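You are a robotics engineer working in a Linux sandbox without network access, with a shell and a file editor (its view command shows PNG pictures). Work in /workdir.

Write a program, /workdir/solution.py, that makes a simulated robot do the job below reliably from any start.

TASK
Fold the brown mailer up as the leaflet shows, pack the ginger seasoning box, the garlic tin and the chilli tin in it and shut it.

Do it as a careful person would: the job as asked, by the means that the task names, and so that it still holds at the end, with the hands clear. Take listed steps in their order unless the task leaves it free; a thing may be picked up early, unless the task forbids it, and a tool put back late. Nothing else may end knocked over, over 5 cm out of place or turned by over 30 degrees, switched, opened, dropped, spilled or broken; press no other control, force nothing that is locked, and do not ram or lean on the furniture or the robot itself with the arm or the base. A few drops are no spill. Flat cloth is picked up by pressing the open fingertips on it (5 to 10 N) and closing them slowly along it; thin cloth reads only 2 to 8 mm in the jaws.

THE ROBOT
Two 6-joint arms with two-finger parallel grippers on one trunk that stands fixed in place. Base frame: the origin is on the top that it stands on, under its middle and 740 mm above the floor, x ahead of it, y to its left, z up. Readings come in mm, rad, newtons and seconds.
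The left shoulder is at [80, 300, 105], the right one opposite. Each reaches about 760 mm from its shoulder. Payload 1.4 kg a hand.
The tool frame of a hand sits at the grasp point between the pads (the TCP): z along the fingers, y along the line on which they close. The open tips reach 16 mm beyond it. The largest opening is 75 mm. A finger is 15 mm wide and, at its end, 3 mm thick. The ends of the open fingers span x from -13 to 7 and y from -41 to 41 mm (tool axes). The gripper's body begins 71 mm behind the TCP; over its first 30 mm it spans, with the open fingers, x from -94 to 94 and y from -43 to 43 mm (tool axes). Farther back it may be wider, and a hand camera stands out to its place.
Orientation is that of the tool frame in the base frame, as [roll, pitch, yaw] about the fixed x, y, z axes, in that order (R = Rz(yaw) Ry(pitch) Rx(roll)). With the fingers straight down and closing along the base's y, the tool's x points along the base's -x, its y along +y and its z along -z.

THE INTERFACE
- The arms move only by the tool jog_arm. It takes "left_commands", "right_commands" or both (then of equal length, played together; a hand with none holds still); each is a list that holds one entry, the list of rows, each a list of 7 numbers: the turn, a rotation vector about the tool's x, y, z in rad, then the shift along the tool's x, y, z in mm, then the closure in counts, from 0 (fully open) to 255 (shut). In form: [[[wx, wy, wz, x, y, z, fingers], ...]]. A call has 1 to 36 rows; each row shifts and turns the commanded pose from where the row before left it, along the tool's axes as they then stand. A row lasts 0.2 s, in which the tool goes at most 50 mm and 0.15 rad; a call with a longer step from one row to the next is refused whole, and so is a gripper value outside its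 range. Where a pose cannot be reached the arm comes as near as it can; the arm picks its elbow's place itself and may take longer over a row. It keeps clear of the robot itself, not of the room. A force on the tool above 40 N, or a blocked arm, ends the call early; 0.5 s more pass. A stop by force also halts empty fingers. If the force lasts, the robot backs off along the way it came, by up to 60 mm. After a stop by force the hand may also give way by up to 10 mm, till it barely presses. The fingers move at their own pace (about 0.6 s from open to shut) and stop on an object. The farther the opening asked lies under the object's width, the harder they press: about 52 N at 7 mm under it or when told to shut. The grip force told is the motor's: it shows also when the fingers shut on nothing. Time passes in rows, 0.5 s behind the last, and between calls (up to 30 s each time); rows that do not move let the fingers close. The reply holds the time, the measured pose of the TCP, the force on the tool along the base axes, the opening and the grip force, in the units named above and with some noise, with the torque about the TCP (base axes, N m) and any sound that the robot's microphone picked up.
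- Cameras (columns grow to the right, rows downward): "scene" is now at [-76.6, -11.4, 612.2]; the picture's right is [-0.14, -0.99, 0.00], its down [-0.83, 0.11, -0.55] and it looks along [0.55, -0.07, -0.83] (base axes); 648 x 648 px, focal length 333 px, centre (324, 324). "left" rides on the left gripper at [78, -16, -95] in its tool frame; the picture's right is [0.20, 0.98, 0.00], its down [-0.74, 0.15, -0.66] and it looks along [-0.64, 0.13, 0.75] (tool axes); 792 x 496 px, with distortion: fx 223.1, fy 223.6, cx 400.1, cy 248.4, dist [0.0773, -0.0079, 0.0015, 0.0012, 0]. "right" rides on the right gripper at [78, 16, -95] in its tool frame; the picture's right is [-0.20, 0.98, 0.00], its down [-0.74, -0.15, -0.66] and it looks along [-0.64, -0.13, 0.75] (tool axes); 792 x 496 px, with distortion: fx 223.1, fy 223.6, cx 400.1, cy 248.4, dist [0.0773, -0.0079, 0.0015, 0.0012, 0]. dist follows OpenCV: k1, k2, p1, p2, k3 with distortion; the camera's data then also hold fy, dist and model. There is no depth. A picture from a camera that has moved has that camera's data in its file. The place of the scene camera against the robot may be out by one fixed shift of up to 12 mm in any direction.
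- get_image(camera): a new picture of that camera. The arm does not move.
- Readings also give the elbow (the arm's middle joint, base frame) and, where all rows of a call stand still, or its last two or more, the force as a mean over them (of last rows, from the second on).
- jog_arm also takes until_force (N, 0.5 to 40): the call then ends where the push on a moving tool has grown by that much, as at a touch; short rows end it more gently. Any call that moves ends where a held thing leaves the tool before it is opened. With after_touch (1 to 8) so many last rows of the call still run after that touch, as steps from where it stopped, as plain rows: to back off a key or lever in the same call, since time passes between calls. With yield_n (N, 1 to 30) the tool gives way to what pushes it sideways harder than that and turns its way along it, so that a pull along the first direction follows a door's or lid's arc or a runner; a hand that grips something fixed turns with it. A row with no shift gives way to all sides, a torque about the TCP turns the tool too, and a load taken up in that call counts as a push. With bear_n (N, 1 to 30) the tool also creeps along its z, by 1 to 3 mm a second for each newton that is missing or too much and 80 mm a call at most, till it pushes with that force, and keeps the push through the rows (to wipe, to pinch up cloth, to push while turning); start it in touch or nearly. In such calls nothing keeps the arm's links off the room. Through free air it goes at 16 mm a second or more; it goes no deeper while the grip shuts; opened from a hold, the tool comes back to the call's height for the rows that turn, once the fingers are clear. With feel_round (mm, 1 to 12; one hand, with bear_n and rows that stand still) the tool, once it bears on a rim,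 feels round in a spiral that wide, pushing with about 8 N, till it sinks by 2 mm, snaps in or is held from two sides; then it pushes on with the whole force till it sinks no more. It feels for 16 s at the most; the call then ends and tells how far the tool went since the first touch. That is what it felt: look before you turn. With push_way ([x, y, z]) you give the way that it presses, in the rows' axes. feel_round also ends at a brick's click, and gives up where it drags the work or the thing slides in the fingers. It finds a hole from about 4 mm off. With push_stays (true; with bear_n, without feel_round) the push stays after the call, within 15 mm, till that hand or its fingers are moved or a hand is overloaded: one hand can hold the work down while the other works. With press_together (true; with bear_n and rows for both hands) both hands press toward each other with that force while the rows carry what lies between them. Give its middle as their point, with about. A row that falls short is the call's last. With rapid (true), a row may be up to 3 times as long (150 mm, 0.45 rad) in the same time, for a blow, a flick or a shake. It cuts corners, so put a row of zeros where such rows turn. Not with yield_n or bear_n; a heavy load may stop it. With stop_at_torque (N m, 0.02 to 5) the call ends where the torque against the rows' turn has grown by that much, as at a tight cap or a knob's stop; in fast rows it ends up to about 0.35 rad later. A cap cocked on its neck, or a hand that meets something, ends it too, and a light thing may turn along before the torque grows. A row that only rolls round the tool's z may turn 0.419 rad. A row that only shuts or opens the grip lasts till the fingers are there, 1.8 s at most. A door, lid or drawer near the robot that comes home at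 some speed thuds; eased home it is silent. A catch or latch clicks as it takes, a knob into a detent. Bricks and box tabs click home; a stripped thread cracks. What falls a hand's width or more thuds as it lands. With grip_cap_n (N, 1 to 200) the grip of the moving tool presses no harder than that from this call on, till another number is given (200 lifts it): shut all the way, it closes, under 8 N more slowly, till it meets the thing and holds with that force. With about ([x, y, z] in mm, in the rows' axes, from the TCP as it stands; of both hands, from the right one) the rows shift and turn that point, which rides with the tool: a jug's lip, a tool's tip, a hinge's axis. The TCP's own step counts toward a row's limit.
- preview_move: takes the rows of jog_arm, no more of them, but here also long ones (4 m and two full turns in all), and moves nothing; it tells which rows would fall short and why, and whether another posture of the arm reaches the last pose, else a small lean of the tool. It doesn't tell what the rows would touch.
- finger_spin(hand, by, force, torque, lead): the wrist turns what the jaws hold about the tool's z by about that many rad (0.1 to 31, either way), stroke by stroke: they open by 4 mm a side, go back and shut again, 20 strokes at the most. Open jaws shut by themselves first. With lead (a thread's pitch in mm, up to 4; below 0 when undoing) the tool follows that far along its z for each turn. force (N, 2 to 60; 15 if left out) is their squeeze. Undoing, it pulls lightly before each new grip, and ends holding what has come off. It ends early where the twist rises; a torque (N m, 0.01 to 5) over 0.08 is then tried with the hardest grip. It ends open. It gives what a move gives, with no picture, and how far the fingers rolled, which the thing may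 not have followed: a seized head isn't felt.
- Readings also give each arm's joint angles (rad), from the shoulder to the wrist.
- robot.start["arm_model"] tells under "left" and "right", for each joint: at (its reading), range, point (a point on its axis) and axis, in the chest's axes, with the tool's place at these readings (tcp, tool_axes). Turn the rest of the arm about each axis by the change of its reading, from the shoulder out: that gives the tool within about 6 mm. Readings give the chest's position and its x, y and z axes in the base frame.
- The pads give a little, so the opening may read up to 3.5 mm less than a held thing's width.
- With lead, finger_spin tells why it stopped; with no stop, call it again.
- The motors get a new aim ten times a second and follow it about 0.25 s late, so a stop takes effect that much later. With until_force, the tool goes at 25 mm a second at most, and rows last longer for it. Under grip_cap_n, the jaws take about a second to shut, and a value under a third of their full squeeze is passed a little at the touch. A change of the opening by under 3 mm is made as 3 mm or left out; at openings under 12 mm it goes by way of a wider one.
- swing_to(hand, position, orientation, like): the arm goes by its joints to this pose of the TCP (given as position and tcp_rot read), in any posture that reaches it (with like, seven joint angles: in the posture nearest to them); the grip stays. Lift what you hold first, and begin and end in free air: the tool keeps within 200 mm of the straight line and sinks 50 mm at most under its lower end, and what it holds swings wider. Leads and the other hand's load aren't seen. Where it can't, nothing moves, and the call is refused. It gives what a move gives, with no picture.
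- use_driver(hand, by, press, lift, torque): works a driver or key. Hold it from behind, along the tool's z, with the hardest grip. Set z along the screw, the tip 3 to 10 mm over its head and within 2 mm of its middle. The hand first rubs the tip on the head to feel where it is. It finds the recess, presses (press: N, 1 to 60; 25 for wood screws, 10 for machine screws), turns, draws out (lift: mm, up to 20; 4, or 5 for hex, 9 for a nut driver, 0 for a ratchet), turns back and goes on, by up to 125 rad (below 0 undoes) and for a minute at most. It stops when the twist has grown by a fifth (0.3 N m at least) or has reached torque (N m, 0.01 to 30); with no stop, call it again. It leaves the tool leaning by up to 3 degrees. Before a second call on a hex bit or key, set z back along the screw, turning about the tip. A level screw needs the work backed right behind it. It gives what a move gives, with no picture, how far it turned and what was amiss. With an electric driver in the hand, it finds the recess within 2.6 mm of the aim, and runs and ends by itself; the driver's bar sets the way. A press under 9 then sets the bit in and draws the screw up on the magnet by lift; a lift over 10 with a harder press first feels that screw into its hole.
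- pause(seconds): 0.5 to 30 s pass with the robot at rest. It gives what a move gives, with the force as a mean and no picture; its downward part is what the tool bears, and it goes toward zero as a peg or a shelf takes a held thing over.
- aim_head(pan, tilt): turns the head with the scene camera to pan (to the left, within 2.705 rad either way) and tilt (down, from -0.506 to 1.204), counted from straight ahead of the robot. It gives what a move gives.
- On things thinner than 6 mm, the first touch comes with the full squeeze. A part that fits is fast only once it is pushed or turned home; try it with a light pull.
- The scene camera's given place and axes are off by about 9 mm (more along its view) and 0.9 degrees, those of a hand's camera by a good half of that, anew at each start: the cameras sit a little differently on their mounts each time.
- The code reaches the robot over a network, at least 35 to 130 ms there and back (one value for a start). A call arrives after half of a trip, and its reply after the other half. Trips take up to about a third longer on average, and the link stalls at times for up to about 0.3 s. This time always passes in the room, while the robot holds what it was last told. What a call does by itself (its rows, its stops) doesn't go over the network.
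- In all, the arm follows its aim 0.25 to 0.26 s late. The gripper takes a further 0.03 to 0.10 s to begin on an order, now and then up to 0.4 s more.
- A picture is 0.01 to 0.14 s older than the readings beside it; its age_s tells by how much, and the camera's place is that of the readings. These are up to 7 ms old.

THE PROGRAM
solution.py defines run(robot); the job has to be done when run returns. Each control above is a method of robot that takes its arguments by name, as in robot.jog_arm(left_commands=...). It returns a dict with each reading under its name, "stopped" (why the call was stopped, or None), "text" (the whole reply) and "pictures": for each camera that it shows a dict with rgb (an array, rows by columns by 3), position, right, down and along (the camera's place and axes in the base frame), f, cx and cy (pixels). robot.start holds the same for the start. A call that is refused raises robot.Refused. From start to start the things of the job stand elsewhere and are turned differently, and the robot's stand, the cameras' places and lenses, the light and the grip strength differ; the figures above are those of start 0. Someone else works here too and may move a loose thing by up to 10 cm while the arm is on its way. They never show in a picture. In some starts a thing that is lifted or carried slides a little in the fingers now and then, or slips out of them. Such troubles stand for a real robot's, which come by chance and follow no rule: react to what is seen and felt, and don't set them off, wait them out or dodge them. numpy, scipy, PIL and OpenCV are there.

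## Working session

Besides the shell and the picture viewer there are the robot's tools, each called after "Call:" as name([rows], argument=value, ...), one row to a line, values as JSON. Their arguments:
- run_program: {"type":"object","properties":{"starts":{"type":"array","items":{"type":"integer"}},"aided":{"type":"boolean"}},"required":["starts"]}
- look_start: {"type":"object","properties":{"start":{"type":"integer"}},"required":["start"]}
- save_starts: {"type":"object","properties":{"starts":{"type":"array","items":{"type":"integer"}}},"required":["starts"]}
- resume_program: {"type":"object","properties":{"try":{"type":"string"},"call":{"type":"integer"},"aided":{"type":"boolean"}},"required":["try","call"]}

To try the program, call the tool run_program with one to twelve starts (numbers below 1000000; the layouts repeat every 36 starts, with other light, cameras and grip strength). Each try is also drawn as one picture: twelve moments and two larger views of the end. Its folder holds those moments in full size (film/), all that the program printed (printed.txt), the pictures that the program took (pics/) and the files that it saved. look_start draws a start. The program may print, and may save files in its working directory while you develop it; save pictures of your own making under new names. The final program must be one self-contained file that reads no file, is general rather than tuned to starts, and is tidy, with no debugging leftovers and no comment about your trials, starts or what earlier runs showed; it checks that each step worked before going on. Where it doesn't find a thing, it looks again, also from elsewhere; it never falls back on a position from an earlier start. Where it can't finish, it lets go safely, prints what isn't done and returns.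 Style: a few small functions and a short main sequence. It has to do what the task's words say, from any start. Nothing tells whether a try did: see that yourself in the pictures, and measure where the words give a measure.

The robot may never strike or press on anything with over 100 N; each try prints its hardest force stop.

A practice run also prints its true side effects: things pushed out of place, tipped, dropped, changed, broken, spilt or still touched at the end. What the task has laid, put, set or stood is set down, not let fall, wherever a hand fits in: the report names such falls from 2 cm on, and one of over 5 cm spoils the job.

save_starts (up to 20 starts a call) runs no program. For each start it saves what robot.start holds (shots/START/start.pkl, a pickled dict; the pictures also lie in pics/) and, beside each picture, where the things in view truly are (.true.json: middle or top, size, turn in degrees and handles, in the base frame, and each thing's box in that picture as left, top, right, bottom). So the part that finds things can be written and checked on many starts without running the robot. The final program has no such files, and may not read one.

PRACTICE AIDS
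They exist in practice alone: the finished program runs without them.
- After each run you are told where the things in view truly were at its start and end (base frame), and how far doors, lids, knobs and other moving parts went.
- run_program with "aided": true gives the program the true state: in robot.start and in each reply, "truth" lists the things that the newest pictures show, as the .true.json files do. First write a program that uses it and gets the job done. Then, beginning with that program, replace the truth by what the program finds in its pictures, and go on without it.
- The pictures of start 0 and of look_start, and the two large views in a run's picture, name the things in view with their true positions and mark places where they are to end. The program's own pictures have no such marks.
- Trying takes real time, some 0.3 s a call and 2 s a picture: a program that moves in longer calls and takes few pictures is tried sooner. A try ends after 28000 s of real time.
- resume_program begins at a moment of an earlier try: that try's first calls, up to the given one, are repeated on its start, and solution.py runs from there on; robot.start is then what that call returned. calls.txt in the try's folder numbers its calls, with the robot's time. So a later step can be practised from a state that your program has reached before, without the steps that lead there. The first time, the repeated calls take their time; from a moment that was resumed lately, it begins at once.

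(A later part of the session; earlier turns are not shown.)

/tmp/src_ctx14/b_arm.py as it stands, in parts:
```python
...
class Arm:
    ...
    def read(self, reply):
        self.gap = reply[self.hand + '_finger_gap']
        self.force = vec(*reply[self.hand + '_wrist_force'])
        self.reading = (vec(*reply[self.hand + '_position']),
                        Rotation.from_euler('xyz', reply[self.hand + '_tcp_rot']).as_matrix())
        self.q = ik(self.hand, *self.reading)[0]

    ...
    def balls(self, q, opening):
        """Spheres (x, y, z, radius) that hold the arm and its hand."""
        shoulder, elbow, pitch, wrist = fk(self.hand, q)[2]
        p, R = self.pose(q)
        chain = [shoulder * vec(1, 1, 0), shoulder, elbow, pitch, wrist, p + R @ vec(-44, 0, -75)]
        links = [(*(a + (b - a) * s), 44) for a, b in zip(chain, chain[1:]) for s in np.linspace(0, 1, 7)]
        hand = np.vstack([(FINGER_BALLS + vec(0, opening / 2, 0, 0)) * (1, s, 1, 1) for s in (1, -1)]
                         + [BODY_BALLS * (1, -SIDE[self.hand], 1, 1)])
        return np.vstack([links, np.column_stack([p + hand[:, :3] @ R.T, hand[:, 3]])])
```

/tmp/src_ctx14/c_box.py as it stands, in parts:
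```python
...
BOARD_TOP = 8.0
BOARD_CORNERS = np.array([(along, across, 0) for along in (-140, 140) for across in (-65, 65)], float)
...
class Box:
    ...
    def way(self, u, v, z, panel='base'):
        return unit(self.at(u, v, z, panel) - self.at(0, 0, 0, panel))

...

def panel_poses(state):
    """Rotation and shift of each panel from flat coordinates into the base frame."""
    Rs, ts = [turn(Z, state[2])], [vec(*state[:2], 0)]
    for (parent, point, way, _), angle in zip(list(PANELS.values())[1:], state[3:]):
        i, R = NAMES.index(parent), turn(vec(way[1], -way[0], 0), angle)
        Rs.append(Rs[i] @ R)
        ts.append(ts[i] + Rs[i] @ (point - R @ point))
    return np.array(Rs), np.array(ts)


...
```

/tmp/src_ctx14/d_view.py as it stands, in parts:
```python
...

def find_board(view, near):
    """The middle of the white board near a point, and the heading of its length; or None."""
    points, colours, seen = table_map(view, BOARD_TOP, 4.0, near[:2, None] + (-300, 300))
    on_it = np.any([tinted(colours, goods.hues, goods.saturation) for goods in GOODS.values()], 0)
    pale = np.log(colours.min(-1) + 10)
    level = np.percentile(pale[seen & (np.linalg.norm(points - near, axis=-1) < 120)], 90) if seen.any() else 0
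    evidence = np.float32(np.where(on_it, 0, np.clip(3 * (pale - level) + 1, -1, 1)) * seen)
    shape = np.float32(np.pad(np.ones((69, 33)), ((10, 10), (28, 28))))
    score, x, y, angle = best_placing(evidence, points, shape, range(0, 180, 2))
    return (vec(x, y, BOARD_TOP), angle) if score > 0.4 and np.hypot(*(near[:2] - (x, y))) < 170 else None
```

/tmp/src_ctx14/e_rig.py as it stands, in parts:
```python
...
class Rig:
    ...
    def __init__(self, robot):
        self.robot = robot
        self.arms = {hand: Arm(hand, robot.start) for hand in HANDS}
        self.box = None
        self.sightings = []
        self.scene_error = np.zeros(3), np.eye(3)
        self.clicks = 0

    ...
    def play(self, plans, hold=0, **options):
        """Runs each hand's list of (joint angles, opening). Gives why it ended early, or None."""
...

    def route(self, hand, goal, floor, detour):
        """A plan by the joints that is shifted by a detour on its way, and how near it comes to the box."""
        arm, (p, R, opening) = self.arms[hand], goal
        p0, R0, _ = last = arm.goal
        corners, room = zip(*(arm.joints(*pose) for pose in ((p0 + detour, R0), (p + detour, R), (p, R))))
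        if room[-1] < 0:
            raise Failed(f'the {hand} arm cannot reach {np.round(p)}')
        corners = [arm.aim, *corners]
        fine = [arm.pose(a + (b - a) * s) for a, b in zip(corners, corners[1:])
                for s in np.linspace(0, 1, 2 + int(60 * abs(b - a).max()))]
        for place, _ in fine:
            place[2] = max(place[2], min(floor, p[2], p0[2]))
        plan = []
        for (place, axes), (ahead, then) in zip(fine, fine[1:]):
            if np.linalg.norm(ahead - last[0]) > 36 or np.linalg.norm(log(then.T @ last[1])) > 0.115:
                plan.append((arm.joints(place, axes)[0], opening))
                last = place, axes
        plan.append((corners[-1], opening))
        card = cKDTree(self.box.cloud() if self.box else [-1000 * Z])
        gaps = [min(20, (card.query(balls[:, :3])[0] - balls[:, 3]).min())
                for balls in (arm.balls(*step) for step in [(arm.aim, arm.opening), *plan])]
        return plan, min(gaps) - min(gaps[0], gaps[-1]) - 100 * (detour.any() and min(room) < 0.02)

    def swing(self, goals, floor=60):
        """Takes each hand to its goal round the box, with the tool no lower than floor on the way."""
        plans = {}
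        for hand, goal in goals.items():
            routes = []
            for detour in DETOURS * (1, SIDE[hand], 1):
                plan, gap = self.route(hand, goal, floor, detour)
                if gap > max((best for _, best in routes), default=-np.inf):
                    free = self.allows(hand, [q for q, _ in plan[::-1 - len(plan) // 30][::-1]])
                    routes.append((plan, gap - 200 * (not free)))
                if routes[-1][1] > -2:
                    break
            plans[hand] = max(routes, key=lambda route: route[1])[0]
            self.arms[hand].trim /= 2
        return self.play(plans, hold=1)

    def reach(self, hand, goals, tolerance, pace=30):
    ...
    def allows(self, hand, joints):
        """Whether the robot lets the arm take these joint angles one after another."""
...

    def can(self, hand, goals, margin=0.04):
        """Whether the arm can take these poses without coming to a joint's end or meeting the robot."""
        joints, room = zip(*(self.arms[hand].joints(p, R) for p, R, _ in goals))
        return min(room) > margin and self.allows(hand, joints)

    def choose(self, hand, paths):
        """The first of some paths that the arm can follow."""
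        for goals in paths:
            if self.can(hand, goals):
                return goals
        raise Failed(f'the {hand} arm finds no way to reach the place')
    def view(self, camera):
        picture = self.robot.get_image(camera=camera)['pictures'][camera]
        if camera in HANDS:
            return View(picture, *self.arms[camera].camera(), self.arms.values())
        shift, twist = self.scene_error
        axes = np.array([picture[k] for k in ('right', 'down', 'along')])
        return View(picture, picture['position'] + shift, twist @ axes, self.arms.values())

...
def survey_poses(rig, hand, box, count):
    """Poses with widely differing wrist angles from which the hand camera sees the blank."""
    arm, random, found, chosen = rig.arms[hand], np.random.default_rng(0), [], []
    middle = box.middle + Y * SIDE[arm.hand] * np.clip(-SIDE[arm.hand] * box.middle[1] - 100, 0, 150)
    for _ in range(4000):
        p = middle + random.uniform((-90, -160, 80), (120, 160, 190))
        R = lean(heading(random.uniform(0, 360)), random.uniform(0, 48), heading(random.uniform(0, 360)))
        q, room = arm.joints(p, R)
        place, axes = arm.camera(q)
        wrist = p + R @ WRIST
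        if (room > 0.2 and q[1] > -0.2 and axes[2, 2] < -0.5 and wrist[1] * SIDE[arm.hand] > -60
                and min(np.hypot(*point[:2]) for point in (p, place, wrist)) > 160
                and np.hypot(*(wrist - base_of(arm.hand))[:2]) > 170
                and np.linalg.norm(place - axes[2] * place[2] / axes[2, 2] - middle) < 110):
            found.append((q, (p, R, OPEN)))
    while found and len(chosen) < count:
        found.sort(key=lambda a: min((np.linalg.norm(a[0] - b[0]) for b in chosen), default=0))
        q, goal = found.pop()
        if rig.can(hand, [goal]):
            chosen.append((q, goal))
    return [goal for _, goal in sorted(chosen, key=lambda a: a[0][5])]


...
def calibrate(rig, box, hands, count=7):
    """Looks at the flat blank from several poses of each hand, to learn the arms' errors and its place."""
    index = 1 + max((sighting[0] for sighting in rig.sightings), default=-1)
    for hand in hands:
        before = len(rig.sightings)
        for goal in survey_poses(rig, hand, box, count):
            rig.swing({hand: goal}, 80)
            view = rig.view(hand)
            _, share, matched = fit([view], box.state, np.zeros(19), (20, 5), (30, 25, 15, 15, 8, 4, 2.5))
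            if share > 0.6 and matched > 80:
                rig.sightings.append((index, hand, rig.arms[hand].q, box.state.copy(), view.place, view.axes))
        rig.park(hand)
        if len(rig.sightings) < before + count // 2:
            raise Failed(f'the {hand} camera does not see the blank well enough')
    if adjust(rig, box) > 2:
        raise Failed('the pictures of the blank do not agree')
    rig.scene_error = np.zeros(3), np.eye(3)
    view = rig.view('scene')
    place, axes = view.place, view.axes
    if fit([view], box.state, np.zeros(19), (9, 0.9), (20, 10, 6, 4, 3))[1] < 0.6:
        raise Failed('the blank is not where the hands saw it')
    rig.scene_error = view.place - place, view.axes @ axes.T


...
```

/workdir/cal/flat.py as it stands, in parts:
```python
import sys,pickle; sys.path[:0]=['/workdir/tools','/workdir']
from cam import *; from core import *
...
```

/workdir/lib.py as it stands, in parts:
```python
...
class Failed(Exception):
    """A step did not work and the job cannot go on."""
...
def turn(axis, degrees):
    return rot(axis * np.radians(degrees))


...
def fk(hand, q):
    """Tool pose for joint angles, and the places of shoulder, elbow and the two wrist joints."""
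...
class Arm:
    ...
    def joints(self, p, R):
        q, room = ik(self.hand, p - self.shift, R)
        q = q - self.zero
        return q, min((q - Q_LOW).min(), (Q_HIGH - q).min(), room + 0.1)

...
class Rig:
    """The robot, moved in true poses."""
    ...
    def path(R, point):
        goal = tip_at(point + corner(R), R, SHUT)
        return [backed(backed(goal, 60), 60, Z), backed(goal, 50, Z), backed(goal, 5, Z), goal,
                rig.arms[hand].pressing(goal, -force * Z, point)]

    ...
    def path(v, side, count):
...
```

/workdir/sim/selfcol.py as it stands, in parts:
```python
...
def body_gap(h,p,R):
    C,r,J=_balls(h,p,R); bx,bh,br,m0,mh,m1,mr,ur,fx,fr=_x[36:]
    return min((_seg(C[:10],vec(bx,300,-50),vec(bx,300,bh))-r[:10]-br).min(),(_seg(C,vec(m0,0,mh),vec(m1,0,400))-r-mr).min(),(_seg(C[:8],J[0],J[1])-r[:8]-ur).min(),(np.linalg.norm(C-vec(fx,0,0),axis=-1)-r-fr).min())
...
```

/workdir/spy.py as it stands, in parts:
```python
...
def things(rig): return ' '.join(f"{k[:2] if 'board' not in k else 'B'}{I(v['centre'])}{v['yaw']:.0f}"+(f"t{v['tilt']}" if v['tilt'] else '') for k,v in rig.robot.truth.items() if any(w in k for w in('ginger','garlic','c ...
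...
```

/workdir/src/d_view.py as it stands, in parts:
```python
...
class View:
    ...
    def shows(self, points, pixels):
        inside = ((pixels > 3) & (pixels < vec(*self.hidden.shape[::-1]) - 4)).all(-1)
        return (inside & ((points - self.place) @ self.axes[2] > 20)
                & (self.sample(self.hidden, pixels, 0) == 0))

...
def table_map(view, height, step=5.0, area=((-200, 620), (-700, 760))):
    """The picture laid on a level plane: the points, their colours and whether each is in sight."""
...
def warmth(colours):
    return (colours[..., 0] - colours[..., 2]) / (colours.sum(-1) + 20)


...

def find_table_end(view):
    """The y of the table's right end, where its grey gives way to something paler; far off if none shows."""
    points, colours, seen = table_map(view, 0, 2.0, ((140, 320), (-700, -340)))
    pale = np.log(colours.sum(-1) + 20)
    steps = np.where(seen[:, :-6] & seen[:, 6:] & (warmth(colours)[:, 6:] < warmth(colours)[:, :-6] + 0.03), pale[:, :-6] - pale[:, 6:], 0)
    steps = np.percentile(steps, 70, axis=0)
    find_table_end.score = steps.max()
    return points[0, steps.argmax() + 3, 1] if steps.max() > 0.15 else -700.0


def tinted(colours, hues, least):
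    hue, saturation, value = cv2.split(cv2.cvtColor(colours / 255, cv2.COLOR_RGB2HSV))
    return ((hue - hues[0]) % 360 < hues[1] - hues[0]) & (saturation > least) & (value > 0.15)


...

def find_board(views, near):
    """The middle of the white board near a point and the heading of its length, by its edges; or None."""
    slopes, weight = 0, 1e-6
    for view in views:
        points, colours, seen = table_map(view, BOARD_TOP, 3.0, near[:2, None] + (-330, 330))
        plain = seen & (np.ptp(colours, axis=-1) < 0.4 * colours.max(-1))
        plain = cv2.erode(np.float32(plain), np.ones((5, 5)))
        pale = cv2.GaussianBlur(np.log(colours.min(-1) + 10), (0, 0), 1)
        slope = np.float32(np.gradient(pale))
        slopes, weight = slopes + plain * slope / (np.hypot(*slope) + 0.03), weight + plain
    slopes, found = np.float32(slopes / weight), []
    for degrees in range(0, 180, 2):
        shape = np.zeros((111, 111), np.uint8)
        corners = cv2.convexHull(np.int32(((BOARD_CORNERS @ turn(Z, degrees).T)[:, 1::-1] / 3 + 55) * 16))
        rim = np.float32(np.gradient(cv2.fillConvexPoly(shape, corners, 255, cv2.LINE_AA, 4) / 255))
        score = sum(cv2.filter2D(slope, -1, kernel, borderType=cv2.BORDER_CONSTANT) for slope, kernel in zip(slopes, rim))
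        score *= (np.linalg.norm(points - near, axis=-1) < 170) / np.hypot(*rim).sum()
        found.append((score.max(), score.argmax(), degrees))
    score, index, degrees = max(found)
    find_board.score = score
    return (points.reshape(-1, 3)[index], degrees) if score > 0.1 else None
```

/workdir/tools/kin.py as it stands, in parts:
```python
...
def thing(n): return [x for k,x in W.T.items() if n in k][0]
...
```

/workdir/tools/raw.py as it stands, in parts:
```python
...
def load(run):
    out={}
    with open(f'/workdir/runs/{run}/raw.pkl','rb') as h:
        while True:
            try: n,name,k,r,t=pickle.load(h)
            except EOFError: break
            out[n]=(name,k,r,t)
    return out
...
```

```bash
cd /workdir && cat > /tmp/d42.py <<'E'
import sys,pickle; sys.path.insert(0,'/workdir'); sys.path.insert(0,'/workdir/sim')
from spy import *
import selfcol
d,n,truth=pickle.load(open(sys.argv[1],'rb'))
rig=Rig.__new__(Rig); rig.__dict__.update(d); box=rig.box
print(box.state, [a.error[:6] for a in rig.arms.values()])
def can(hand,goals,margin=0.04,**k):
    q,room=zip(*(rig.arms[hand].joints(p,R) for p,R,_ in goals)); i=int(np.argmin(room))
    print(' room',round(room[i],2),i,len(goals),np.degrees(q[i]).round(),goals[i][0].round(),'body',round(min(selfcol.body_gap(hand,*fk(hand,x)[:2]) for x in q))); return False
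rig.can=can
try: exec(sys.argv[2])
except Failed as e: print(e)
E
python3 /tmp/d42.py runs/048_start42/mark_failed.pkl "fold_tuck(rig,box,'left')"; python3 /tmp/d42.py runs/048_start60/mark_failed.pkl "carry(rig,'right',box,vec(281,-75,180))" | sed -n '1,6p;26,50p'
```

```text
[279.7 -10.  178.5  88.8  92.  -14.5  -5.7  86.5  89.   88.7  91.   94.7   2.9  87.   87.2  89.9  90.2  96.   -3.2] [array([-0.2,  0.5,  0.8, -2. ,  0.4, -0.9]), array([-0.6,  0.5, -1. ,  1.2, -2.4,  1.6])]
 room -0.47 9 14 [  35.   24.  169. -115.   61. -103.] [328.  61. 159.] body 26
 room -0.26 0 14 [  9.  27.  56. 103.  28. -74.] [383. 120. 238.] body 41
 room -0.3 9 14 [  26.   18.  166. -105.   44. -103.] [331.  62. 160.] body 44
 room -0.13 0 14 [  5.  22.  71.  95.  19. -79.] [379. 126. 225.] body 58
 room -0.59 9 14 [  44.   30.  168. -122.   80. -104.] [326.  59. 158.] body 16
 room -0.5 0 14 [ 14.  39.  29. 117.  37. -71.] [386. 111. 250.] body 31
 room -0.09 9 14 [  20.   14.  162.  -93.   28. -104.] [333.  62. 161.] body 69
 room -0.06 0 14 [  2.  20.  83.  92.   9. -85.] [374. 130. 211.] body 82
the left arm finds no way to reach the place
[263.  -69.2 -26.9  55.8  -0.4   0.2   0.3  -1.2   0.1  -0.6   0.1   0.    0.5   0.4   1.9   0.4  -0.1  -0.2   2.7] [array([0.3, 0.5, 0.1, 6.8, 2.9, 0.5]), array([-0.3, -0.2, -0.2, -3.1,  1.1, -2. ])]
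 room -0.54 2 31 [ 30.   4. 124.  56.  89. 149.] [ 298. -121.   26.] body 88
 room -1.07 23 31 [ 53.  10. 115.  58.  89. 179.] [253. -19.  31.] body 103
 room -0.65 2 31 [ 36.  14. 111.  58.  89. 155.] [326. -67.  26.] body 78
 room -1.06 23 31 [ 52.  -3. 129.  58.  89. 179.] [219. -69.  31.] body 74
 room -0.54 2 29 [ 30.   4. 124.  56.  89. 149.] [ 298. -121.   26.] body 85
 room -0.54 2 19 [ 30.   4. 124.  56.  89. 149.] [ 298. -121.   26.] body 119
 room 0.01 18 19 [ 45.  30.  66.  88.  89. -85.] [361. -44. 126.] body 103
 room -0.65 2 19 [ 36.  14. 111.  58.  89. 155.] [326. -67.  26.] body 161
 room -0.01 18 19 [ 54.  32.  63.  89.  89. -77.] [320.   1. 126.] body 103
 room -0.54 2 17 [ 30.   4. 124.  56.  89. 149.] [ 298. -121.   26.] body 119
 room 0.01 16 17 [ 41.  30.  66.  87.  89. -67.] [366. -77. 126.] body 103
 room -0.65 2 17 [ 36.  14. 111.  58.  89. 155.] [326. -67.  26.] body 161
 room -0.07 16 17 [ 48.  37.  54.  92.  89. -59.] [347. -21. 126.] body 103
 room -0.54 2 15 [ 30.   4. 124.  56.  89. 149.] [ 298. -121.   26.] body 119
 room 0.04 14 15 [ 36.  27.  71.  86.  89. -48.] [ 359. -110.  126.] body 103
 room -0.65 2 15 [ 36.  14. 111.  58.  89. 155.] [326. -67.  26.] body 164
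 room -0.08 14 15 [ 42.  39.  52.  93.  89. -42.] [363. -51. 126.] body 101
 room -0.54 2 13 [ 30.   4. 124.  56.  89. 149.] [ 298. -121.   26.] body 119
 room 0.07 12 13 [ 32.  22.  78.  84.  89. -29.] [ 339. -138.  126.] body 98
 room -0.65 2 13 [ 36.  14. 111.  58.  89. 155.] [326. -67.  26.] body 165
 room -0.05 12 13 [ 37.  36.  57.  91.  89. -25.] [366. -85. 126.] body 81
 room -0.54 2 11 [ 30.   4. 124.  56.  89. 149.] [ 298. -121.   26.] body 119
 room 0.08 10 11 [ 33.  21.  80.  83.  89. -28.] [ 332. -136.  126.] body 97
 room -0.65 2 11 [ 36.  14. 111.  58.  89. 155.] [326. -67.  26.] body 165
 room -0.04 10 11 [ 37.  34.  59.  90.  89. -24.] [359. -82. 126.] body 82
the right arm finds no way to turn the blank
```

```bash
cd /workdir && python3 - <<'E'
def sub(path, pairs):
    s=open(path).read()
    for a,b in pairs:
        assert s.count(a)==1,(path,a[:60],s.count(a))
        s=s.replace(a,b)
    open(path,'w').write(s)
import pickle; open('tools/ed.py','w').write('''def sub(path, pairs):
    s=open(path).read()
    for a,b in pairs:
        assert s.count(a)==1,(path,a[:70],s.count(a))
        s=s.replace(a,b)
    open(path,'w').write(s)
def between(path,a,b,new):
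    s=open(path).read(); i=s.index(a); j=s.index(b,i+1) if b else len(s)
    open(path,'w').write(s[:i]+new+s[j:])
''')
E
python3 - <<'E'
import sys; sys.path.insert(0,'/workdir/tools')
from ed import *
between('src/d_view.py','def find_table_end','def tinted','''def find_table_end(view):
    """The y of the table's right end, where its grey gives way to a paler wall; far off if none shows."""
    points, colours, seen = table_map(view, 0, 2.0, ((140, 320), (-700, -340)))
    pale, warm = np.log(colours.sum(-1) + 20), warmth(colours)
    fair = seen[:, :-6] & seen[:, 6:] & (warm[:, 6:] < warm[:, :-6] + 0.03)
    steps = np.percentile(fair * (pale[:, :-6] - pale[:, 6:]), 70, axis=0)
    return points[0, steps.argmax() + 3, 1] if steps.max() > 0.2 else -700.0


''')
between('src/d_view.py','def find_board',None,'''def find_board(view, near):
    """The middle of the white board near a point and the heading of its length, by its edges; or None."""
    points, colours, seen = table_map(view, BOARD_TOP, 3.0, near[:2, None] + (-300, 300))
    plain = cv2.erode(np.float32(seen & (np.ptp(colours, axis=-1) < 0.4 * colours.max(-1))), np.ones((5, 5)))
    slopes = np.float32(np.gradient(cv2.GaussianBlur(np.log(colours.min(-1) + 10), (0, 0), 1)))
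    slopes *= plain / (np.hypot(*slopes) + 0.03)
    found = []
    for degrees in range(0, 180, 2):
        corners = cv2.convexHull(np.int32(((BOARD_CORNERS @ turn(Z, degrees).T)[:, 1::-1] / 3 + 55) * 16))
        shape = cv2.fillConvexPoly(np.zeros((111, 111), np.uint8), corners, 255, cv2.LINE_AA, 4)
        rim = np.float32(np.gradient(shape / 255))
        score = sum(cv2.filter2D(a, -1, b, borderType=cv2.BORDER_CONSTANT) for a, b in zip(slopes, rim))
        score *= (np.linalg.norm(points - near, axis=-1) < 130) / np.hypot(*rim).sum()
        found.append((score.max(), score.argmax(), degrees))
    score, index, degrees = max(found)
    return Board(points.reshape(-1, 3)[index], degrees) if score > 0.38 else None
''')
sub('src/c_box.py',[('''def panel_poses(state):''','''class Board(namedtuple('Board', 'middle length')):
    """The board that the goods stand on: the middle of its top, and the heading of its length."""

    def cloud(self):
        """Points all over it, and over the strip that the goods take up."""
        flat = [(along, across, 18 * (abs(along) < 120 and abs(across) < 45))
                for along in np.linspace(-140, 140, 29) for across in np.linspace(-65, 65, 13)]
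        return self.middle + flat @ turn(Z, self.length).T

    @property
    def right_end(self):
        return self.cloud()[:, 1].min()

    def height_at(self, point):
        """The height of what a thing stands on at a point."""
        return BOARD_TOP * (abs((point - self.middle) @ turn(Z, self.length))[:2] < BOARD_CORNERS[-1, :2]).all()


def panel_poses(state):''')])
sub('src/b_arm.py',[('''        chain = [shoulder * vec(1, 1, 0), shoulder, elbow, pitch, wrist, p + R @ vec(-44, 0, -75)]''',
'''        chain = [shoulder * vec(1, 1, 0), shoulder, elbow, pitch, wrist, p + R @ vec(-44, 0, -110)]''')])
sub('src/e_rig.py',[
('''        self.box = None
''','''        self.box = self.board = None
        self.wall = -np.inf
'''),
('''        card = cKDTree(self.box.cloud() if self.box else [-1000 * Z])
        gaps = [min(20, (card.query(balls[:, :3])[0] - balls[:, 3]).min())
                for balls in (arm.balls(*step) for step in [(arm.aim, arm.opening), *plan])]
''','''        gaps = np.minimum(20, self.gaps(hand, [(arm.aim, arm.opening), *plan], (self.box, self.board)))
'''),
('''    def route(self, hand, goal, floor, detour):
        """A plan by the joints that is shifted by a detour on its way, and how near it comes to the box."""''',
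'''    def gaps(self, hand, plan, things):
        """How far the arm stays from some things, and from the wall beside the table, at each step of a plan."""
        balls = np.array([self.arms[hand].balls(*step)[7:] for step in plan])
        points = cKDTree(np.vstack([[-1000 * Z]] + [thing.cloud() for thing in things if thing]))
        return (np.minimum(points.query(balls[..., :3])[0], balls[..., 1] - self.wall) - balls[..., 3]).min(1)

    def route(self, hand, goal, floor, detour):
        """A plan by the joints that is shifted by a detour on its way, and how much nearer it comes to things."""'''),
('''        """Takes each hand to its goal round the box, with the tool no lower than floor on the way."""''',
'''        """Takes each hand to its goal round what is in the way, with the tool no lower than floor."""'''),
('''        return self.play(plans, hold=1)
''','''        if self.play(plans, hold=1):
            raise Failed('an arm has met something on its way')
'''),
('''    def can(self, hand, goals, margin=0.04):
        """Whether the arm can take these poses without coming to a joint's end or meeting the robot."""
        joints, room = zip(*(self.arms[hand].joints(p, R) for p, R, _ in goals))
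        return min(room) > margin and self.allows(hand, joints)

    def choose(self, hand, paths):
        """The first of some paths that the arm can follow."""
        for goals in paths:
            if self.can(hand, goals):
''','''    def can(self, hand, goals, margin=0.04, avoid=None, by=-3):
        """Whether the arm can take these poses, off its joints' ends and clear of the robot, the wall and the board."""
        joints, room = zip(*(self.arms[hand].joints(p, R) for p, R, _ in goals))
        plan = [(q, opening) for q, (_, _, opening) in zip(joints, goals)]
        return (min(room) > margin and min(self.gaps(hand, plan, avoid or [self.board])) > by
                and self.allows(hand, joints))

    def choose(self, hand, paths, **demands):
        """The first of some paths that the arm can follow."""
        for goals in paths:
            if self.can(hand, goals, **demands):
'''),
('''        if rig.can(hand, [goal]):''','''        if rig.can(hand, [goal], avoid=(box, rig.board), by=20):'''),
('''    rig.scene_error = view.place - place, view.axes @ axes.T
''','''    rig.scene_error = shift, twist = view.place - place, view.axes @ axes.T
    if np.linalg.norm(shift) > 30 or np.degrees(np.linalg.norm(log(twist))) > 3.5:
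        raise Failed('the blank has moved')
'''),
])
E
grep -h ' CAL ' runs/04[68]*/log.txt | sed -E 's/.*\] (\[[^]]*\] [0-9]+) \|.*/\1/' | tr '\n' ' '
```

```text
[ 8.6 -2.7 -5.7] 14 [-8.7  4.  13.9] 7 [-8.3  3.9 17. ] 14 [ 5.1 -0.4  2.4] 7 [-5.2 -3.  11.6] 13 [ 3.4  0.3 11.4] 14 [-15.2  -3.9  12.1] 7 [-1.2  2.5  6. ] 6 [-1.  -5.3 11.7] 7 [-15.8   2.7  23.8] 9 [-3.3 -3.3 11.5] 13 [-6.5 -3.7 13.4] 23 [-2.5  0.8  2.7] 7 [ 8.9 -3.  -5.6] 14 [14.1  0.   1.3] 24 [-8.8  4.4 13.8] 7 [ 2.1  0.1 16.7] 17 [-8.4  4.  17.2] 14 [-4.   3.2 21.2] 24 [ 5.  -0.3  2.5] 7 [-24.8 -15.6  13.9] 17 [ 3.2  0.1 11.1] 14 [8.1 1.8 3. ] 14 [10.2 -0.1  7.1] 24 [-15.   -3.9  12.1] 7 [-15.5  -2.1  12. ] 17 [-1.7  2.9  6. ] 6 [2.7 2.9 7.2] 16 [-1.  -5.6 11.7] 7 [ 1.1  1.2 13.9] 17 [-15.4   2.7  23.9] 9 [-10.6   9.6   9.3] 14 [-7.9  5.1 12.1] 24 [-3.1  0.6  2.6] 7 [ 0.9 -0.4  4.4] 17 
```

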